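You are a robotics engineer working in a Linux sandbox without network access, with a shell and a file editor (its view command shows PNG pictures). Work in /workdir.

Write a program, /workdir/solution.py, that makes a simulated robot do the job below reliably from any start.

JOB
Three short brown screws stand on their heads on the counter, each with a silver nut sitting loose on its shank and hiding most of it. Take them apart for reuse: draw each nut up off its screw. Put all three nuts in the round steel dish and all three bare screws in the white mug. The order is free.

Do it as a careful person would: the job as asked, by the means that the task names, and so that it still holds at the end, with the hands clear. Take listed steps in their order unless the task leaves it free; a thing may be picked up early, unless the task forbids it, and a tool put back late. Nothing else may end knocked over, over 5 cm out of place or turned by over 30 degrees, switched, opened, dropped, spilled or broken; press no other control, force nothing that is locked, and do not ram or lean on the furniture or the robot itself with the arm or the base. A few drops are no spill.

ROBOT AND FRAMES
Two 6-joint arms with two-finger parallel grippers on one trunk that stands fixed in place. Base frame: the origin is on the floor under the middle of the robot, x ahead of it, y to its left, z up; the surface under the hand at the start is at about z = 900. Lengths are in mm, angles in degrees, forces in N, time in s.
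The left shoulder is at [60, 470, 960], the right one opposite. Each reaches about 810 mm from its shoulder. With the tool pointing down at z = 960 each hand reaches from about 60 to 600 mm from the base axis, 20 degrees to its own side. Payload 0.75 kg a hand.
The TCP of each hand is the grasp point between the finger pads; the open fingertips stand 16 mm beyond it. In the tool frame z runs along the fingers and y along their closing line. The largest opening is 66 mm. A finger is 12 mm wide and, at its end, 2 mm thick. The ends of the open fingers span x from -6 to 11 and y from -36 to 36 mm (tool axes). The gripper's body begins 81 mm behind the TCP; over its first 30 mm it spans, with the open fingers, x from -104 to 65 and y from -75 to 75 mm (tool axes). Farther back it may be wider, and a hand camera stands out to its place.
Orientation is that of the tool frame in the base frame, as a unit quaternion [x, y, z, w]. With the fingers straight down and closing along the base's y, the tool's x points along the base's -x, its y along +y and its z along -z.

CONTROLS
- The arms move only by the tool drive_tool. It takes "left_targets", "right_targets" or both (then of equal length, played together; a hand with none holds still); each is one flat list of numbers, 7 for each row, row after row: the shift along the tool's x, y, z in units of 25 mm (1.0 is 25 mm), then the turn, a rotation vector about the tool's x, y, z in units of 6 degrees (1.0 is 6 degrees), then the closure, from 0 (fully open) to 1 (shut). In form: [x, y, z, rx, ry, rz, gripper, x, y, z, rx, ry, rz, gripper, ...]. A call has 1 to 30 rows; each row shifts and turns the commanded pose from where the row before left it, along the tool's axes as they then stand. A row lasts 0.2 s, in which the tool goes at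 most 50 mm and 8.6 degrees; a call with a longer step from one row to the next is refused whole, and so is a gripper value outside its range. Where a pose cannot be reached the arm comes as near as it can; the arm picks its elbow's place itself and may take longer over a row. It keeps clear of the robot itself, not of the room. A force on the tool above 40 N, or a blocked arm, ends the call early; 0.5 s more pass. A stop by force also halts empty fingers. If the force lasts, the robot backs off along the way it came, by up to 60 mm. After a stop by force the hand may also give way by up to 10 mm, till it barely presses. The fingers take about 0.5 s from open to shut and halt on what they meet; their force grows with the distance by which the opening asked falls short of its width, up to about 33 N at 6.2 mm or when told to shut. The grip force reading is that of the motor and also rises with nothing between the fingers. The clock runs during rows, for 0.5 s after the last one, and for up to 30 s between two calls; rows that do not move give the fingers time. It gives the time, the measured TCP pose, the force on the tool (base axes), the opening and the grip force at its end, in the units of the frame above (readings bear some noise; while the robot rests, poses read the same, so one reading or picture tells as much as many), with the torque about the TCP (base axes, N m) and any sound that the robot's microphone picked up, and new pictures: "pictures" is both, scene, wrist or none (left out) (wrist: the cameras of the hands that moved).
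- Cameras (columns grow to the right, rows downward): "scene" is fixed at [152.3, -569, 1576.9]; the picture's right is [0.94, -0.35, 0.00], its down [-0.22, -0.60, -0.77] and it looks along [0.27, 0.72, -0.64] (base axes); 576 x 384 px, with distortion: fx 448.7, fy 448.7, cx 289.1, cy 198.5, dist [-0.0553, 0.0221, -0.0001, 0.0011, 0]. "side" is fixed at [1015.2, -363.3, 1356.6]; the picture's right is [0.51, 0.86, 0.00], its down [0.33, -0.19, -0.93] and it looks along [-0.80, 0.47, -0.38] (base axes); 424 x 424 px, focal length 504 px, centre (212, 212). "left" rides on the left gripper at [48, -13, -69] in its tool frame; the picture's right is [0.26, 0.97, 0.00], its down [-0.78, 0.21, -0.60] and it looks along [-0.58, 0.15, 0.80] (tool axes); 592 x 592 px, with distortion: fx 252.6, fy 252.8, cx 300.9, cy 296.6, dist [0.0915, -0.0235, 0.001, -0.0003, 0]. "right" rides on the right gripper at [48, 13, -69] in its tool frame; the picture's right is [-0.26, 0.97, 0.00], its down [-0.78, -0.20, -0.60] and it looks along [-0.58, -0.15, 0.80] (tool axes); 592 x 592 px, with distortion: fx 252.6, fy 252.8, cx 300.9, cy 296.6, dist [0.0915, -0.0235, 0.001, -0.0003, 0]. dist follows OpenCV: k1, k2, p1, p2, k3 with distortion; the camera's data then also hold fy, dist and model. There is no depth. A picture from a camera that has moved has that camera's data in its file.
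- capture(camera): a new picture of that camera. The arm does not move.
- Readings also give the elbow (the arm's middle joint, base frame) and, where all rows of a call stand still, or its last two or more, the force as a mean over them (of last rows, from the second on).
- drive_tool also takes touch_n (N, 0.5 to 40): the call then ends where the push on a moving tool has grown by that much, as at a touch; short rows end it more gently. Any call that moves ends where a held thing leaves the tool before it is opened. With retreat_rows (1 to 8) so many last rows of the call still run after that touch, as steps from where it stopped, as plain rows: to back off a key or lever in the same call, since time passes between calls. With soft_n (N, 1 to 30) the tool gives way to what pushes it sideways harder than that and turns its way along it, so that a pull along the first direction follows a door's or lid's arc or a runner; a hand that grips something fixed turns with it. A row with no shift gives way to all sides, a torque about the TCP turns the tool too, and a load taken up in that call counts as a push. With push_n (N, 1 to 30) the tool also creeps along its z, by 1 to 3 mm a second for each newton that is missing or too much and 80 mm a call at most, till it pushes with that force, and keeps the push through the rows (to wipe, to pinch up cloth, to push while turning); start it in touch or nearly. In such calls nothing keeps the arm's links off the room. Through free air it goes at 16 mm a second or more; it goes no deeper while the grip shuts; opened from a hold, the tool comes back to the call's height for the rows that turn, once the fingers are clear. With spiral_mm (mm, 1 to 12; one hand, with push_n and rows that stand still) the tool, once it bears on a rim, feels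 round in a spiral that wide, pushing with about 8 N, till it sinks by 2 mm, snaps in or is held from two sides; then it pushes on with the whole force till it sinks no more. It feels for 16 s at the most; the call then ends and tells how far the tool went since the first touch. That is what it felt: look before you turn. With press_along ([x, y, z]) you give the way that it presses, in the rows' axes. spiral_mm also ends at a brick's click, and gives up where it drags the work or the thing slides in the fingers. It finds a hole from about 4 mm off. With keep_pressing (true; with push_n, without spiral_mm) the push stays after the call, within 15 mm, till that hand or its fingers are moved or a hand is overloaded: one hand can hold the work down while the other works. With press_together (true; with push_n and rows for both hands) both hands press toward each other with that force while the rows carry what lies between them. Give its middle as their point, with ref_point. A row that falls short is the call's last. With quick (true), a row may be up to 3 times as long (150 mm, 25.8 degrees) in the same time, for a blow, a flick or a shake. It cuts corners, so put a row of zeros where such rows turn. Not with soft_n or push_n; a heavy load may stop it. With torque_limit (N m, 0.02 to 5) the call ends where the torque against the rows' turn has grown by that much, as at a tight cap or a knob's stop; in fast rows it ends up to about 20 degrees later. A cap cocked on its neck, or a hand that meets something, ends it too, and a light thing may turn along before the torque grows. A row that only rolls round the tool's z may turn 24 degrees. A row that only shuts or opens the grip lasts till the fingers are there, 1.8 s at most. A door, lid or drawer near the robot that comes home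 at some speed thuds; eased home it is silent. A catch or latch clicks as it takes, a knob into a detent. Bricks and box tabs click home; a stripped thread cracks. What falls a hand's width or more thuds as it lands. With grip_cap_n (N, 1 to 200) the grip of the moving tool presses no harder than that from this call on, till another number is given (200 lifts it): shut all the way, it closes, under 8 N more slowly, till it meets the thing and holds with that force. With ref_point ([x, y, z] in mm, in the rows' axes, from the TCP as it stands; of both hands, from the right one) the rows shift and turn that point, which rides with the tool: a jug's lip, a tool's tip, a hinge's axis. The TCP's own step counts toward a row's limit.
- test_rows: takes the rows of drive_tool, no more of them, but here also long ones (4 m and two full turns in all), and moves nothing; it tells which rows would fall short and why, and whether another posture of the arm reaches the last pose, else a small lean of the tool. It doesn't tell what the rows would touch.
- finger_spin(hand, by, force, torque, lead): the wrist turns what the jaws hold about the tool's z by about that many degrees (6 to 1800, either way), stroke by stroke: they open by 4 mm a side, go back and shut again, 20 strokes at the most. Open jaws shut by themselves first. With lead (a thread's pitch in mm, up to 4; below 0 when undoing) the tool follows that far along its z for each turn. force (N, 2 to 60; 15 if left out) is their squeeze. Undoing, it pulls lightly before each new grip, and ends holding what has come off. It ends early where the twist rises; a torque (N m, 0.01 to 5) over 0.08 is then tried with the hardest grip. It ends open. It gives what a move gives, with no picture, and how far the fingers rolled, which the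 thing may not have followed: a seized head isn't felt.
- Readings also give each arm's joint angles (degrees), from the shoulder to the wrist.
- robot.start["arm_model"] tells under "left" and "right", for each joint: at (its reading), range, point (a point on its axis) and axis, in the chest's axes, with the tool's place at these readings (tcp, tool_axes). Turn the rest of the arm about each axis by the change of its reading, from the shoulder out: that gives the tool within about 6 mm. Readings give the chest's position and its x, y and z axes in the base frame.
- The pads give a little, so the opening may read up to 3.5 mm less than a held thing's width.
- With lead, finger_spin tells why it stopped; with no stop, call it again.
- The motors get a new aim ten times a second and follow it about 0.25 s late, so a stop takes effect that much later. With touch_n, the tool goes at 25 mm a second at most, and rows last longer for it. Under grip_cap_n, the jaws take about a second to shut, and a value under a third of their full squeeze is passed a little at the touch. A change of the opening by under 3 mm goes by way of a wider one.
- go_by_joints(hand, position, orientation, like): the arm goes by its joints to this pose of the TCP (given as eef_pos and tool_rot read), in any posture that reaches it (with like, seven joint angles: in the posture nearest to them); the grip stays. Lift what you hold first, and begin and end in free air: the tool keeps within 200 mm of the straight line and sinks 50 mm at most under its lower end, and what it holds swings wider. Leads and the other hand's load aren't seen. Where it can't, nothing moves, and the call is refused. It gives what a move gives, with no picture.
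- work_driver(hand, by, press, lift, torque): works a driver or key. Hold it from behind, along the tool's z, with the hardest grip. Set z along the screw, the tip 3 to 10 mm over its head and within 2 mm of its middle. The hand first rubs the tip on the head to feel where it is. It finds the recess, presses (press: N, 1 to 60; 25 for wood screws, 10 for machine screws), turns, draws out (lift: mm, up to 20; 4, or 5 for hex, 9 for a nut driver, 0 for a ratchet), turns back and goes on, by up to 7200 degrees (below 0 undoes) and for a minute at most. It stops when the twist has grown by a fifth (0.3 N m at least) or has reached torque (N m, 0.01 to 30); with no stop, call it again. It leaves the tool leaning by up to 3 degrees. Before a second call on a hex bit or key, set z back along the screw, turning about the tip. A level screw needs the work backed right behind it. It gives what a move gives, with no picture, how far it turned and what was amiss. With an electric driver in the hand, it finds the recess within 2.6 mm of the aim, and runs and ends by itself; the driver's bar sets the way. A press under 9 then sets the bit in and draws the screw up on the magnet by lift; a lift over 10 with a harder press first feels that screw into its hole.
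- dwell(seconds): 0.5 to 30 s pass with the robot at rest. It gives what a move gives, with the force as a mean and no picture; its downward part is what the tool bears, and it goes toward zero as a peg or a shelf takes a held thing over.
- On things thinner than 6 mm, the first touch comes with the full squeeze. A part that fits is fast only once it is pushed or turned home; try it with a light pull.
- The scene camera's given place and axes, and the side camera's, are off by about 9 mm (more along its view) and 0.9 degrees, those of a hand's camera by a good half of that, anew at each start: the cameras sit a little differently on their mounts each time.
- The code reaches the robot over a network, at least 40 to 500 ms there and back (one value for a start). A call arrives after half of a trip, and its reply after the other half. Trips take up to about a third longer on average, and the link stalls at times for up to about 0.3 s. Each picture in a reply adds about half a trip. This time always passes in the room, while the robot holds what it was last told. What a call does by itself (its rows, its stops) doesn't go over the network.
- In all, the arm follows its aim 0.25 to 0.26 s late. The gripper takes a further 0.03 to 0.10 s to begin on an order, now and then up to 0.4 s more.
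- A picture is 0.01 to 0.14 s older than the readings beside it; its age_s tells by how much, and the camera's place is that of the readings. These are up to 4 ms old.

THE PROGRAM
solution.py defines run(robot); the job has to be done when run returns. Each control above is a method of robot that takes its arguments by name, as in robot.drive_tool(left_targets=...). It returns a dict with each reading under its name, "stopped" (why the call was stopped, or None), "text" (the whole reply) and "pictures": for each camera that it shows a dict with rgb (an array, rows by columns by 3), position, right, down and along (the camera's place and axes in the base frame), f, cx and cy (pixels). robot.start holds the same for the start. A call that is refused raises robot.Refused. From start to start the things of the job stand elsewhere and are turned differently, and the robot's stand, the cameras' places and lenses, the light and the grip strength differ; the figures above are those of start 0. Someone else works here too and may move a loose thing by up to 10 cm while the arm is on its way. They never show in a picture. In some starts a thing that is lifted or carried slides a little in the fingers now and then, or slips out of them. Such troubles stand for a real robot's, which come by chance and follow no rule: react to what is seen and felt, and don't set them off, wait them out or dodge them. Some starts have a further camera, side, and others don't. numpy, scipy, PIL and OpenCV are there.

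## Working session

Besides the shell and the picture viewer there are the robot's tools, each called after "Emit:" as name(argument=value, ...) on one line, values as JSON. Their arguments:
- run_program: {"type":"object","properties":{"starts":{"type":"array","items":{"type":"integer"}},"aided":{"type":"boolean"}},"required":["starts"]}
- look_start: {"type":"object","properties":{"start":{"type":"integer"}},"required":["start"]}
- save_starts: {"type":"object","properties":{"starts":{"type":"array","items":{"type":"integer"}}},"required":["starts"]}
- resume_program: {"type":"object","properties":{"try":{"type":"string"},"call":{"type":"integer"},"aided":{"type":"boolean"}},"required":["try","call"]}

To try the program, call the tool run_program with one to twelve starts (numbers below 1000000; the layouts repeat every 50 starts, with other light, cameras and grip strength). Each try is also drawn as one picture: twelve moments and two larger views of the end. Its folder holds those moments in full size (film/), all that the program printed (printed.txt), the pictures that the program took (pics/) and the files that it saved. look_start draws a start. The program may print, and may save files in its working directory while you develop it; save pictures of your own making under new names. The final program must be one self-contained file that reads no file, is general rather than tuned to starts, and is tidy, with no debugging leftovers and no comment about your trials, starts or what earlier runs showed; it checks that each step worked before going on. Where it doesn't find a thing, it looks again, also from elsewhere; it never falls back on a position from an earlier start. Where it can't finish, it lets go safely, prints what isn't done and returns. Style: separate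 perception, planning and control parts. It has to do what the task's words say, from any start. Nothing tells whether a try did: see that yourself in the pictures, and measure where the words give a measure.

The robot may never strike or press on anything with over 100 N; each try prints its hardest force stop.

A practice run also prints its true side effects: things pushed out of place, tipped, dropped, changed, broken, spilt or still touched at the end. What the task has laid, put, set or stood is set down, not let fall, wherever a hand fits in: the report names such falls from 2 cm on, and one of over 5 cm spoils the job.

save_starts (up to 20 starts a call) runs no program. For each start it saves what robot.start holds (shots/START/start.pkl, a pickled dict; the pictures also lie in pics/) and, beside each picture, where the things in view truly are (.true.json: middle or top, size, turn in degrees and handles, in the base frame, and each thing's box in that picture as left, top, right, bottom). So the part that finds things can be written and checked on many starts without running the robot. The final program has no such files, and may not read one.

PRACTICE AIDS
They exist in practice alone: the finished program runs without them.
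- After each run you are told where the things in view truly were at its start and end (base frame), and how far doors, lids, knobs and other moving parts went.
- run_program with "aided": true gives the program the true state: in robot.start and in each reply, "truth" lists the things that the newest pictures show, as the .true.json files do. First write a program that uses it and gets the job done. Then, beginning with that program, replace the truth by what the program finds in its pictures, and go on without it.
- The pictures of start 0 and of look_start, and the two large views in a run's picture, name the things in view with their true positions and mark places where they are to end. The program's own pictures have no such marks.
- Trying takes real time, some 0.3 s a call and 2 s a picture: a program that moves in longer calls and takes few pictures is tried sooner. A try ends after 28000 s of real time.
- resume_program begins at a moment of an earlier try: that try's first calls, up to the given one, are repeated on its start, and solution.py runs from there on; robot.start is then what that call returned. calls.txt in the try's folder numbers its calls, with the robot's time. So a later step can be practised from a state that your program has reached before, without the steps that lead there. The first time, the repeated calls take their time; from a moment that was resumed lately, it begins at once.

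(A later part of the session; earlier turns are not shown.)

```bash
cd /workdir && cat src/50_arm*
```

```text
# ----------------------------------------------------------------- control

class Setback(Exception):
    """A step didn't work out."""


class Arm:
    """One arm with its gripper and camera.

    A joint sticks until its command leads it by a dead band, so every move adds that lead on the
    side to which the joint is to turn. `offsets` are the estimated errors of the joint readings.
    """

    def __init__(self, robot, side):
        self.robot, self.side = robot, side
        self.chain = Chain(robot.start, side)
        self.sign = np.sign(self.chain.shoulder[1])
        self.offsets = np.zeros(6)
        self.band = np.array([0.15, 0.8, 0.4, 0.15, 0.15, 0.12])
        self.lead = np.zeros(6)
        self.closure = 0.0
        self.load = None
        self.take_reading(robot.start)
        view = View(robot.start["pictures"][side])
        self.stated_mount = (view.origin - self.tip) @ self.rot, self.rot.T @ view.axes
        self.mount = self.stated_mount

    def take_reading(self, reply):
        rot = Rotation.from_quat(reply[self.side + "_tool_rot"]).as_matrix()
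        tip = np.array(reply[self.side + "_eef_pos"]) + rot @ PINCH
        self.joints = self.chain.solve(tip, rot, np.array(reply[self.side + "_joint angles"])[self.chain.live])
        self.opening = reply[self.side + "_opening"]
        self.reply = reply

    @property
    def tip(self):
        return self.chain.pose(self.joints + self.offsets)[0]

    @property
    def rot(self):
        return self.chain.pose(self.joints + self.offsets)[1]

    @property
    def holding(self):
        return self.load is not None and self.opening > 2

    def look(self):
        view = View(self.robot.capture(camera=self.side)["pictures"][self.side])
        read_tip = self.chain.pose(self.joints)[0]
        view.joints = self.chain.solve(read_tip, view.axes @ self.stated_mount[1].T, self.joints)
        view.arm, view.opening = self, self.opening
        self.place_view(view)
        tip, rot = self.chain.pose(view.joints + self.offsets)
        for outline in [*finger_outline(self.opening)] + ([self.load.outline] if self.load else []):
            view.clear[cv2.dilate(view.silhouette(tip + outline @ rot.T), np.ones((5, 5))) > 0] = 0
        return view

    def place_view(self, view):
        tip, rot = self.chain.pose(view.joints + self.offsets)
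        view.origin, view.axes = tip + rot @ self.mount[0], rot @ self.mount[1]
        view.offsets = self.offsets.copy()

    def drive(self, commands, **options):
        """Plays a list of joint commands, one to a row."""
        poses = [self.chain.pose(command) for command in [self.joints + self.lead] + commands + commands[-1:]]
        rows = [np.r_[((b - a) @ ra - ra.T @ rb @ PINCH + PINCH) / 25, turn_of(ra.T @ rb) / 6, self.closure]
                for (a, ra), (b, rb) in zip(poses, poses[1:])]
        targets = np.ravel(rows).tolist()
        self.take_reading(self.robot.drive_tool(**{self.side + "_targets": targets}, **options))
        if self.reply["stopped"]:
            self.lead = np.zeros(6)
        return not self.reply["stopped"]

    def grip(self, opening):
        """Works the fingers, with the leads taken off so that the joints don't creep meanwhile."""
        self.closure = 1 - opening / FULL_OPENING
        self.drive([self.joints])
        self.lead = np.zeros(6)

    def move(self, tip, rot=None, step=30.0, **options):
        """Goes along a straight line, `step` mm to a row; False if the move was stopped."""
        tip0, rot0 = self.tip, self.rot
        swing = np.zeros(3) if rot is None else turn_of(rot0.T @ rot)
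        length = norm(tip - tip0)
        count = int(max(1, np.ceil(length / step), np.ceil(norm(swing) / 6)))
        if count > 24:
            return (self.move((tip + tip0) / 2, rot0 @ turn(swing / 2), step, **options)
                    and self.move(tip, rot0 @ turn(swing), step, **options))
        shares = np.arange(1, count + 1) / count
        if length / count > 10:
            shares = np.r_[0.3 / count, shares[:-1], 1 - 0.35 / count, 1 - 0.1 / count, 1]
        joints, lead, commands = self.joints, self.lead, []
        for share in shares:
            goal = self.chain.solve(tip0 + share * (tip - tip0), rot0 @ turn(share * swing), joints + self.offsets) - self.offsets
            turning = abs(goal - joints) > 0.04
            lead = np.where(turning, self.band * np.sign(goal - joints), lead)
            if not commands:
                commands.append(joints + lead)
            joints = np.where(turning, goal, joints)
            commands.append(joints + lead)
        before, lead_before = self.joints, self.lead
        if not self.drive(commands, **options):
            return False
        short = (joints - self.joints) * np.sign(lead)
        if length < 60 and norm(swing) < 10:
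            self.band = np.clip(self.band + 0.2 * short * (lead * lead_before < 0), 0.05, 1.6)
        moved = abs(self.joints - before) > 0.12
        self.lead = np.where(moved, self.band * np.sign(lead), np.clip(commands[-1] - self.joints, -self.band, self.band))
        return True

    def go(self, tip, rot=None, step=30.0):
        """Moves, leaning the hand if the reach asks for it; a blocked way or a lost load is a setback."""
        rot = self.chain.lean(tip, self.rot if rot is None else rot)
        if self.chain.slack(tip, rot) < 0:
            raise Setback("a place is out of reach")
        for pace in (step, min(step, 10.0)):
            arrived = self.move(tip, rot, pace)
            if self.load and not self.holding:
                raise Setback("it slipped out of the fingers")
            if arrived:
                return
        raise Setback("the arm was stopped on its way")

    def rise(self):
        """Draws the hand back along its fingers up to the height at which it travels."""
        if self.tip[2] < COUNTER + TRAVEL_HEIGHT - 10:
            self.go(Pose(self.tip, self.rot).back_to(TRAVEL_HEIGHT), step=20.0)
```

```bash
cd /workdir && cat src/60_job*; cat src/dev_log.py
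```

```text
class Job:
    """Finds the parts and puts them away one at a time, with one arm at work and the other parked."""

    MOST_SURVEYS, MOST_SETBACKS, MOST_TURNS = 7, 4, 60
    RELAY_COST = 24

    def __init__(self, robot):
        self.arms = [Arm(robot, "left"), Arm(robot, "right")]
        self.scene = Scene(self.arms)
        self.surveys = 0

    def other(self, arm):
        return self.arms[1 - self.arms.index(arm)]

    def work(self):
        scene = self.scene
        self.park_both()
        for arm in self.arms:
            self.calibrate(arm)
        for _ in range(self.MOST_TURNS):
            waiting = [part for part in scene.parts if part.setbacks < self.MOST_SETBACKS]
            if waiting and len(scene.vessels) == len(VESSELS):
                self.put_away(min(reversed(waiting), key=lambda part: part.setbacks // 2))
            elif not scene.done and self.surveys < self.MOST_SURVEYS:
                self.survey()
            else:
                break

    # Getting about and looking

    def park(self, arm):
        pose = parking_pose(arm.sign)
        if norm(arm.tip - pose.tip) > 40:
            arm.rise()
            arm.go(pose.tip, pose.rot)

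    def park_both(self):
        for arm in sorted(self.arms, key=lambda arm: norm(arm.tip - parking_pose(arm.sign).tip)):
            self.park(arm)

    def travel(self, arm, tip, rot):
        """Goes to a pose high over the counter, with the other arm out of the way."""
        self.park(self.other(arm))
        arm.rise()
        if norm(turn_of(arm.rot.T @ rot)) > 100:
            arm.go(arm.tip, attitude(bearing(arm.tip - arm.chain.shoulder)))
        for waypoint in plan_route(arm.chain, arm.tip, tip, self.scene, arm.load) if arm.load else [tip]:
            arm.go(waypoint, rot)

    def look_from(self, arm, pose):
        self.travel(arm, pose.tip, pose.rot)
        return arm.look()

    def calibrate(self, arm):
        """Finds how the hand's camera sits on its mount, from the fingers seen against the counter."""
        for pose in survey_poses(arm.sign, 0) + survey_poses(arm.sign, 1):
            mount = fit_mount(self.look_from(arm, pose), arm.opening, *arm.stated_mount)
            if mount:
                arm.mount = mount
                return
        raise Setback(f"the {arm.side} camera doesn't show the fingers clearly")

    def survey(self):
        """Looks over the whole counter and into both vessels with each hand's camera."""
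        scene, views = self.scene, []
        for part in list(scene.parts):
            scene.dismiss(part)
        for arm in reversed(self.arms):
            arm.grip(FULL_OPENING)
            for pose in survey_poses(arm.sign, self.surveys):
                views.append(self.look_from(arm, pose))
                scene.note_vessels(views[-1])
            for track in list(scene.vessels.values()):
                views.append(self.look_from(arm, viewpoint(arm, track.place, 260)))
                scene.note_vessels(views[-1])
        scene.note_survey(views)
        self.surveys += 1

    def find_vessel(self, arm, kind):
        """Looks for a vessel from high over its last place, then over the whole counter."""
        looks = [(arm, viewpoint(arm, self.scene.vessels[kind].place, 320))]
        looks += [(seeker, pose) for number in (0, 1) for seeker in (self.other(arm), arm)
                  for pose in reversed(survey_poses(seeker.sign, number))]
        if not any(kind in self.scene.note_vessels(self.look_from(*look)) for look in looks):
            raise Setback(f"the {kind} isn't to be seen")

    def vessels_in_place(self, arm, wanted=None):
        """Looks whether the vessels by the hand still stand where they did, and finds one that has gone."""
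        vessels, view = self.scene.vessels, arm.look()
        before = {kind: track.place for kind, track in vessels.items()}
        expected = {kind for kind, place in before.items()
                    if kind == wanted or apart(place, arm.tip) < 200 and rim_in_view(view, kind, place) > 0.7}
        gone = expected - self.scene.note_vessels(view)
        for kind in gone:
            self.find_vessel(arm, kind)
        return not gone and all(apart(vessels[kind].place, place) < 12 for kind, place in before.items())

    # One part, from the counter to where it goes

    def put_away(self, part):
        arm = self.choose_arm(part)
        try:
            if self.inspect(arm, part):
                self.pick(arm, part)
                self.deliver(arm)
        except Setback as setback:
            print(f"Setback with a {arm.load.kind if arm.load else part.kind}: {setback}.")
            part.setbacks += 1
            self.recover(arm)

    def choose_arm(self, part):
        """The arm that takes the part with the least effort, counting that of passing it on."""
        rings, load = obstacles(self.scene, part), usual_load(HOLDS[part.kind].takes)

        def effort(arm):
            grasp = plan_grasp(arm.chain, part, rings)
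            if not grasp:
                return 1000 + apart(part.place, arm.chain.shoulder)
            return grasp.cost + (0 if self.stores_well(arm, load) else 500 if part.relayed else self.RELAY_COST)

        return min(self.arms, key=effort)

    def stores_well(self, arm, load):
        """Whether an arm should store a load itself rather than pass it to the other."""
        own = plan_storing(arm.chain, load, self.scene)
        if not own or own.cost < (40 if load.vessel == "dish" else 20):
            return bool(own)
        others = plan_storing(self.other(arm).chain, load, self.scene)
        return not others or own.cost < others.cost + 8

    def grasp_for(self, arm, part):
        grasp = plan_grasp(arm.chain, part, obstacles(self.scene, part))
        if not grasp:
            raise Setback("there's no room to take it")
        return grasp

    def inspect(self, arm, part):
        """Looks at a part from above to tell what it is and where; False if it isn't there."""
        scene = self.scene
        arm.grip(FULL_OPENING)
        for distance in (200, 280):
            view = self.look_from(arm, viewpoint(arm, part.place, distance))
            scene.note_vessels(view)
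            places = sorted((place for place, _ in scene.blobs(view, part)), key=lambda place: apart(place, part.place))
            guesses = [(place, 7) for place in places[:3] if apart(place, part.place) < 200] + [(part.place, 14)]
            sighting = next(filter(None, (scene.identify(view, part, *guess) for guess in guesses)), None)
            if sighting:
                settled = apart(sighting.place, part.place) < 50
                part.kind, part.place, part.yaw = sighting.kind, scene.atlas.add(sighting).place, sighting.yaw
                return settled
        scene.dismiss(part)
        return False

    def sight(self, arm, part, span):
        sighting = fit_model(arm.look(), part.kind, part.place, span)
        if not sighting.good:
            raise Setback("it isn't where it was")
        return sighting

    def pick(self, arm, part):
        """Closes in on a part step by step, grips it and lifts it straight up."""
        scene, track = self.scene, self.scene.atlas.tracks[-1]
        for _ in range(3):
            grasp = self.grasp_for(arm, part)
            self.travel(arm, grasp.back_to(TRAVEL_HEIGHT), grasp.rot)
            if self.vessels_in_place(arm):
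                break
        arm.grip(HOLDS[part.kind].opening)
        for distance in (65, 40, 18):
            arm.go(grasp.back(distance), grasp.rot, step=15.0)
            sighting = self.sight(arm, part, 7)
            track = scene.atlas.add(sighting, track)
            part.place, part.yaw = track.place, sighting.yaw
            grasp = refine_grasp(grasp, part)
        self.seize(arm, part, grasp.rot)
        foot = part.place + HEAD_HEIGHT * UP * (part.kind == "stack")
        kind = "nut" if part.kind == "stack" else part.kind
        arm.load = Load(kind, arm.opening, (foot - arm.tip) @ arm.rot * [1, 0, 1], arm.rot.T)
        scene.parts.remove(part)
        if part.kind == "stack":
            self.draw_nut(arm, part)
        else:
            arm.go(arm.tip + 22 * UP, step=8.0)

    def seize(self, arm, part, rot):
        """Steers the fingertips round the part by sight and shuts them; the opening tells if they hold it."""
        hold, trim = HOLDS[part.kind], 0.0
        for _ in range(3):
            lift = (grasp_height(hold, rot) + trim) * UP
            for leeway in (1.0, 1.0, 1.2, 1.4, 1.6, 2.0):
                arm.go(part.place + lift, rot, step=4.0)
                part.place = self.sight(arm, part, 3).place
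                miss = arm.tip - part.place - lift
                if abs(miss[2]) < 1.3 * leeway and all(abs(miss @ rot)[:2] < leeway * np.array([1.8, 2.2])):
                    break
            arm.grip(0)
            if hold.widths[0] < arm.opening < hold.widths[1]:
                return
            trim += 1.5 if arm.opening > hold.widths[1] else -1.5
            arm.grip(hold.opening)
            arm.go(arm.tip + 10 * UP, step=5.0)
            part.place = self.sight(arm, part, 6).place
        raise Setback("the fingers don't get hold of it")

    def draw_nut(self, arm, stack):
        """Draws the held nut straight up off its screw, and looks whether the screw has stayed."""
        self.scene.parts.append(Part("screw", above(stack.place, 0)))
        arm.go(arm.tip + 22 * UP, step=4.0)
        arm.go(arm.tip + 25 * UP, step=10.0)
        if not fit_model(arm.look(), "screw", stack.place, 10).good:
            raise Setback("its screw doesn't stand where it did")

    def deliver(self, arm):
        """Takes the load to its vessel, or to a place on the counter from which the other arm can."""
        load, scene = arm.load, self.scene
        for _ in range(6):
            relay = not self.stores_well(arm, load) and plan_relay(arm.chain, self.other(arm).chain, load, scene)
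            pose = plan_storing((self.other(arm) if relay else arm).chain, load, scene)
            if not pose:
                raise Setback(f"there's no way to the {load.vessel}")
            pose = relay or pose
            self.travel(arm, pose.back_to(TRAVEL_HEIGHT), pose.rot)
            if not self.vessels_in_place(arm, None if relay else load.vessel):
                continue
            if relay:
                return self.set_down(arm, pose)
            if self.store(arm, pose):
                return
            self.find_vessel(arm, load.vessel)
        raise Setback(f"the {load.vessel} doesn't stay in sight")

    def store(self, arm, pose):
        """Lowers the load into its vessel by a last look from over the rim and lets go; False if the vessel has gone."""
        load, scene, kind = arm.load, self.scene, arm.load.vessel

        def entry():
            return pose.back_to(SHAPES[kind].height + load.overhang(pose.rot) + 12)

        arm.go(entry(), pose.rot, step=15.0)
        vessel = fit_model(arm.look(), kind, scene.vessels[kind].place, 6)
        if not vessel.good:
            return False
        pose.tip = pose.tip + vessel.place - pose.anchor
        arm.go(entry(), pose.rot, step=15.0)
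        arm.go(pose.back(12), pose.rot, step=10.0)
        arm.go(pose.tip, pose.rot, step=4.0)
        fit_model(arm.look(), kind, vessel.place, 6)
        arm.load = None
        arm.grip(load.release_opening + 3 * (kind == "dish"))
        scene.stored[kind].append((arm.tip + arm.rot @ load.foot - vessel.place) * [1, 1, 0])
        arm.go(entry(), pose.rot, step=10.0)
        arm.rise()
        fit_model(arm.look(), kind, vessel.place, 6)
        return True

    def set_down(self, arm, pose):
        load = arm.load
        arm.go(pose.back(15), pose.rot, step=20.0)
        arm.go(pose.tip, pose.rot, step=4.0)
        arm.load = None
        arm.grip(load.release_opening + 6)
        self.scene.parts.append(set_down_part(load, Pose(arm.tip, arm.rot)))
        arm.go(pose.back(30), step=10.0)

    def recover(self, arm):
        """Leaves the hand empty and high: a held part is set down, a lost one is noted where it was lost."""
        if arm.holding:
            pose = plan_relay(arm.chain, arm.chain, arm.load, self.scene)
            with suppress(Setback):
                self.travel(arm, pose.back_to(TRAVEL_HEIGHT), pose.rot)
                self.set_down(arm, pose)
        if arm.holding:
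            raise Setback("a part can't be set down")
        if arm.load:
            self.scene.parts.append(Part(HOLDS[arm.load.kind].takes, above(arm.tip, 0)))
            arm.load = None
        arm.rise()

    def report(self):
        for piece, kind in VESSEL_FOR.items():
            count = len(self.scene.stored[kind])
            print(f"{count} of {SETS} {piece}s are in the {kind}." + ("" if count == SETS else " The job is not done."))


def run(robot):
    job = Job(robot)
    for step in (job.work, job.park_both):
        try:
            step()
        except (Setback, robot.Refused) as trouble:
            print(f"Stopped: {trouble}.")
    job.report()
# ---- development logging
import pickle as _pk, traceback as _tb, time as _time
np.set_printoptions(suppress=True, linewidth=250, precision=2)
_LOG = open('log.txt', 'w'); _VIEWS = []; _MOVES = []
_print = print
def log(*a): _print(*a, file=_LOG, flush=True)
_look, _move, _grip = Arm.look, Arm.move, Arm.grip
def look(self):
    cap = self.robot.capture; got = {}
    class R:
        def capture(_, **k): got.update(cap(**k)); return got
    robot, self.robot = self.robot, R()
    try: v = _look(self)
    finally: self.robot = robot
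    pic = dict(got['pictures'][self.side]); pic['rgb'] = cv2.imencode('.png', pic['rgb'][..., ::-1])[1]
    v.n = len(_VIEWS)
    _VIEWS.append(dict(pic=pic, side=self.side, joints=v.joints, offsets=v.offsets, origin=v.origin, axes=v.axes, opening=v.opening, mount=self.mount,
                       tip=self.tip, rot=self.rot, truth=got.get('truth'), t=self.reply['t'], load=self.load and self.load.outline))
    log('   view', v.n, self.side)
    return v
def move(self, tip, rot=None, *a, **k):
    q0, l0, b0 = self.joints, self.lead, self.band
    goal = self.chain.solve(tip, self.rot if rot is None else rot, q0 + self.offsets) - self.offsets
    ok = _move(self, tip, rot, *a, **k); r = self.reply
    _MOVES.append(dict(side=self.side, q0=q0, l0=l0, b0=b0, goal=goal, q=self.joints, ok=ok, err=self.tip - tip))
    log('   move', self.side[0], 't', r['t'], np.round(tip, 1), 'err', np.round(self.tip - tip, 1), 'F', r[self.side + '_contact_force'], 'op', self.opening, r['stopped'] or '', [(k, v) for k, v in r.items() if 'sound' in k or 'heard' in k] or '')
    return ok
def grip(self, *a, **k):
    o = _grip(self, *a, **k); r = self.reply
    log('   grip', self.side[0], 't', r['t'], a, self.opening, r[self.side + '_grasp_force'], np.round(self.tip, 1), r['stopped'] or '', [(k, v) for k, v in r.items() if 'sound' in k or 'heard' in k] or '')
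    return o
Arm.look, Arm.move, Arm.grip = look, move, grip
_fit = fit_model
def fit_model(view, kind, near, span, *a, **k):
    f = _fit(view, kind, near, span, *a, **k)
    if kind not in VESSELS or span == 6:
        log('      fit', view.n, kind, 'near', np.round(near, 1), '->', np.round(f.place, 1), 'score %.2f share %.2f yaw %.0f' % (f.score, f.share, f.yaw))
        _VIEWS[view.n].setdefault('fits', []).append((kind, f.place, f.yaw, f.score, view.origin, view.axes))
    return f
def _short(x):
    if isinstance(x, Arm): return x.side
    if isinstance(x, Pose): return 'Pose(%s yaw %.0f tilt %.0f cost %.0f)' % (np.round(x.tip, 1), bearing(x.rot[:, 1]) - 90, np.degrees(np.arccos(-x.rot[2, 2] * .9999999)), x.cost)
    if isinstance(x, Sighting): return 'S(%s %s %.2f)' % (x.kind, np.round(x.place, 1), x.score)
    if isinstance(x, Track): return 'T(%s n%d)' % (np.round(x.place, 1), len(x.rows))
    if isinstance(x, Part): return 'P(%s %s sb%d)' % (x.kind, np.round(x.place, 1), x.setbacks)
    if isinstance(x, Load): return 'L(%s %s %s)' % (x.kind, x.width, np.round(x.foot, 1))
    if isinstance(x, Chain): return 'LR'[int(x.shoulder[1] < 0)]
    if isinstance(x, (str, set, bool)) or x is None: return str(x)
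    return '.'
def _wrap(owner, name, pre=True):
    f = owner[name] if isinstance(owner, dict) else getattr(owner, name)
    def g(*a, **k):
        if pre: log('>', name, *map(_short, a))
        t = _time.process_time(); r = f(*a, **k)
        if not pre: log('  =', name, *map(_short, a), '->', _short(r), 'cpu %.1f' % (_time.process_time() - t), *([a[0].offsets] if name == 'add' else []))
        if name == 'survey': log('SCENE', *map(_short, a[0].scene.parts), a[0].scene.edge, HANDLE_DIRECTIONS[a[0].scene.handle])
        return r
    owner.__setitem__(name, g) if isinstance(owner, dict) else setattr(owner, name, g)
for _n in 'survey find_vessel put_away inspect pick seize draw_nut deliver store set_down recover'.split(): _wrap(Job, _n)
_wrap(Job, 'grasp_for', False); _wrap(Job, 'vessels_in_place', False); _wrap(Atlas, 'add', False); _wrap(Scene, 'identify', False)
for _n in ('plan_storing', 'plan_relay'): _wrap(globals(), _n, False)
def print(*a): _print(*a); log('PRINT', *a)
_run = run
def run(robot):
    try: _run(robot)
    except Exception as e:
        log(_tb.format_exc()); raise SystemExit('CRASH ' + repr(e))
    finally:
        log('cpu', _time.process_time())
        _pk.dump((robot.start, _VIEWS, _MOVES), open('log.pkl', 'wb'))
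```

```bash
cd /workdir && cat dev.py; echo ------; cat exp6.py; echo -----; cat exp7.py; echo -----; cat t23.py; echo ----; cat mk.sh sub.py; echo ---; cat ends.py; ls runs | tail -20; nproc
```

```text
import glob,pickle,sys,cv2,numpy as np
from mont import mont
for f in sorted(glob.glob('/workdir/src/[0-9]*.py')): exec(compile(open(f).read(),f,'exec'))
np.set_printoptions(suppress=True, linewidth=250, precision=2)
def load(d,only=None):
    start,V,M=pickle.load(open(d+'/log.pkl','rb'));out=[]
    for n,r in enumerate(V):
        if only is not None and not (only(r) if callable(only) else n in only): continue
        p=dict(r['pic']);p['rgb']=cv2.imdecode(p['rgb'],1)[...,::-1];v=View(p)
        for k in r:
            if k!='pic':setattr(v,k,r[k])
        v.n=n;v.run=d
        for f in [*finger_outline(v.opening)]+([r['load']] if r.get('load') is not None else []): v.clear[cv2.dilate(v.silhouette(v.tip+f@v.rot.T),np.ones((5,5)))>0]=0
        out.append(v)
    return start,out,M
def bgr(v): return np.ascontiguousarray(v.rgb[...,::-1]).astype('u1')
def crop(v,P,half=18,size=240,pts=None,text=None):
    u=v.project(np.array(P,float));s=size/(2*half*v.focal[0]/((P-v.origin)@v.axes[:,2]))
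    M=np.array([[s,0,size/2-s*u[0]],[0,s,size/2-s*u[1]]]);im=cv2.warpAffine(bgr(v),M,(size,size),flags=cv2.INTER_CUBIC)
    if pts is not None:
        for q in v.project(pts.reshape(-1,3))*s+M[:,2]: cv2.circle(im,(int(q[0]*16),int(q[1]*16)),12,(0,0,255),-1,cv2.LINE_AA,4)
    if text:
        for i,t in enumerate(text.split('\n')):cv2.putText(im,t,(2,12+13*i),0,.42,(255,0,0),1,cv2.LINE_AA)
    return im
------
def run(robot):
    job = Job(robot)
    job.work()
    for arm, kind in ((job.arms[0], 'dish'), (job.arms[1], 'mug')):
        arm.grip(66)
        for d in (230, 300):
            job.look_from(arm, viewpoint(arm, job.scene.vessels[kind].place, d)); _VIEWS[-1]['tag'] = kind
    job.park_both(); job.report()
-----
_travel = Job.travel
def run(robot):
    rng = np.random.default_rng(int(abs(robot.start['pictures']['left']['f']) * 1000)); dropped = []
    def travel(self, arm, tip, rot):
        piece = arm.load and HOLDS[arm.load.kind].takes
        if arm.load and arm.load.kind == piece and dropped.count(piece) < 2 and rng.random() < .7:
            dropped.append(piece); arm.rise(); self.park(self.other(arm))
            route = [arm.tip] + plan_route(arm.chain, arm.tip, tip, self.scene, arm.load); k = rng.integers(len(route) - 1)
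            for w in route[1:k + 1]: arm.go(w, rot)
            w = route[k] + rng.uniform(.1, 1) * (route[k + 1] - route[k]); arm.go(w, rot)
            log('DROP', piece, w); arm.grip(30); arm.grip(0)
            arm.go(w + 25 * unit(route[k + 1] - route[k]))
        _travel(self, arm, tip, rot)
    Job.travel = travel
    job = Job(robot)
    job.work()
    for arm, kind in ((job.arms[0], 'dish'), (job.arms[1], 'mug')):
        arm.grip(66)
        for d in (230, 300):
            job.look_from(arm, viewpoint(arm, job.scene.vessels[kind].place, d)); _VIEWS[-1]['tag'] = kind
    job.park_both(); job.report()
-----
from dev import *
import time
for d in sorted(glob.glob('runs/012_*')):
    s,V,M=load(d,lambda r:r.get('tag')=='dish')
    for v in V[:1]:
        F=find_vessels(v,{})
        if 'dish' in F:
            t=time.time();print(d,[(f.kind,round(f.score,2),round(f.place[2]),tone_contrast(f)) for f in find_in_dish(v,F['dish'].place)],time.time()-t)
----
cat src/[0-9]* $1 src/dev_log.py > solution.py; python3 -m py_compile solution.py
def sub(f,a,b):
    f='/workdir/src/'+f;s=open(f).read(); assert s.count(a)==1,(f,a,s.count(a)); open(f,'w').write(s.replace(a,b))
---
from dev import *
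import re
ims=[]
for d in sorted(glob.glob('runs/%s_*'%sys.argv[1]),key=lambda d:int(d.split('start')[1])):
    cur={}
    for l in open(d+'/log.txt'):
        m=re.match(r'  = (?:add|open_track) . S\((mug|dish).*-> T\(\[([^\]]*)\]',l)
        if m:cur[m[1]]=np.array(m[2].split(),float)
    s,V,M=load(d,lambda r:'tag' in r)
    for v in V[::2]: ims.append(crop(v,cur[v.tag]+25*UP,80,240,None,d[9:]))
cv2.imwrite('v/a.png',mont(ims,8))
008_start1
008_start2
008_start3
009_start0
009_start5
010_start0
011_start0
011_start1
011_start2
011_start3
011_start5
011_start6
012_start10
012_start11
012_start4
012_start5
012_start6
012_start7
012_start8
012_start9
2
```

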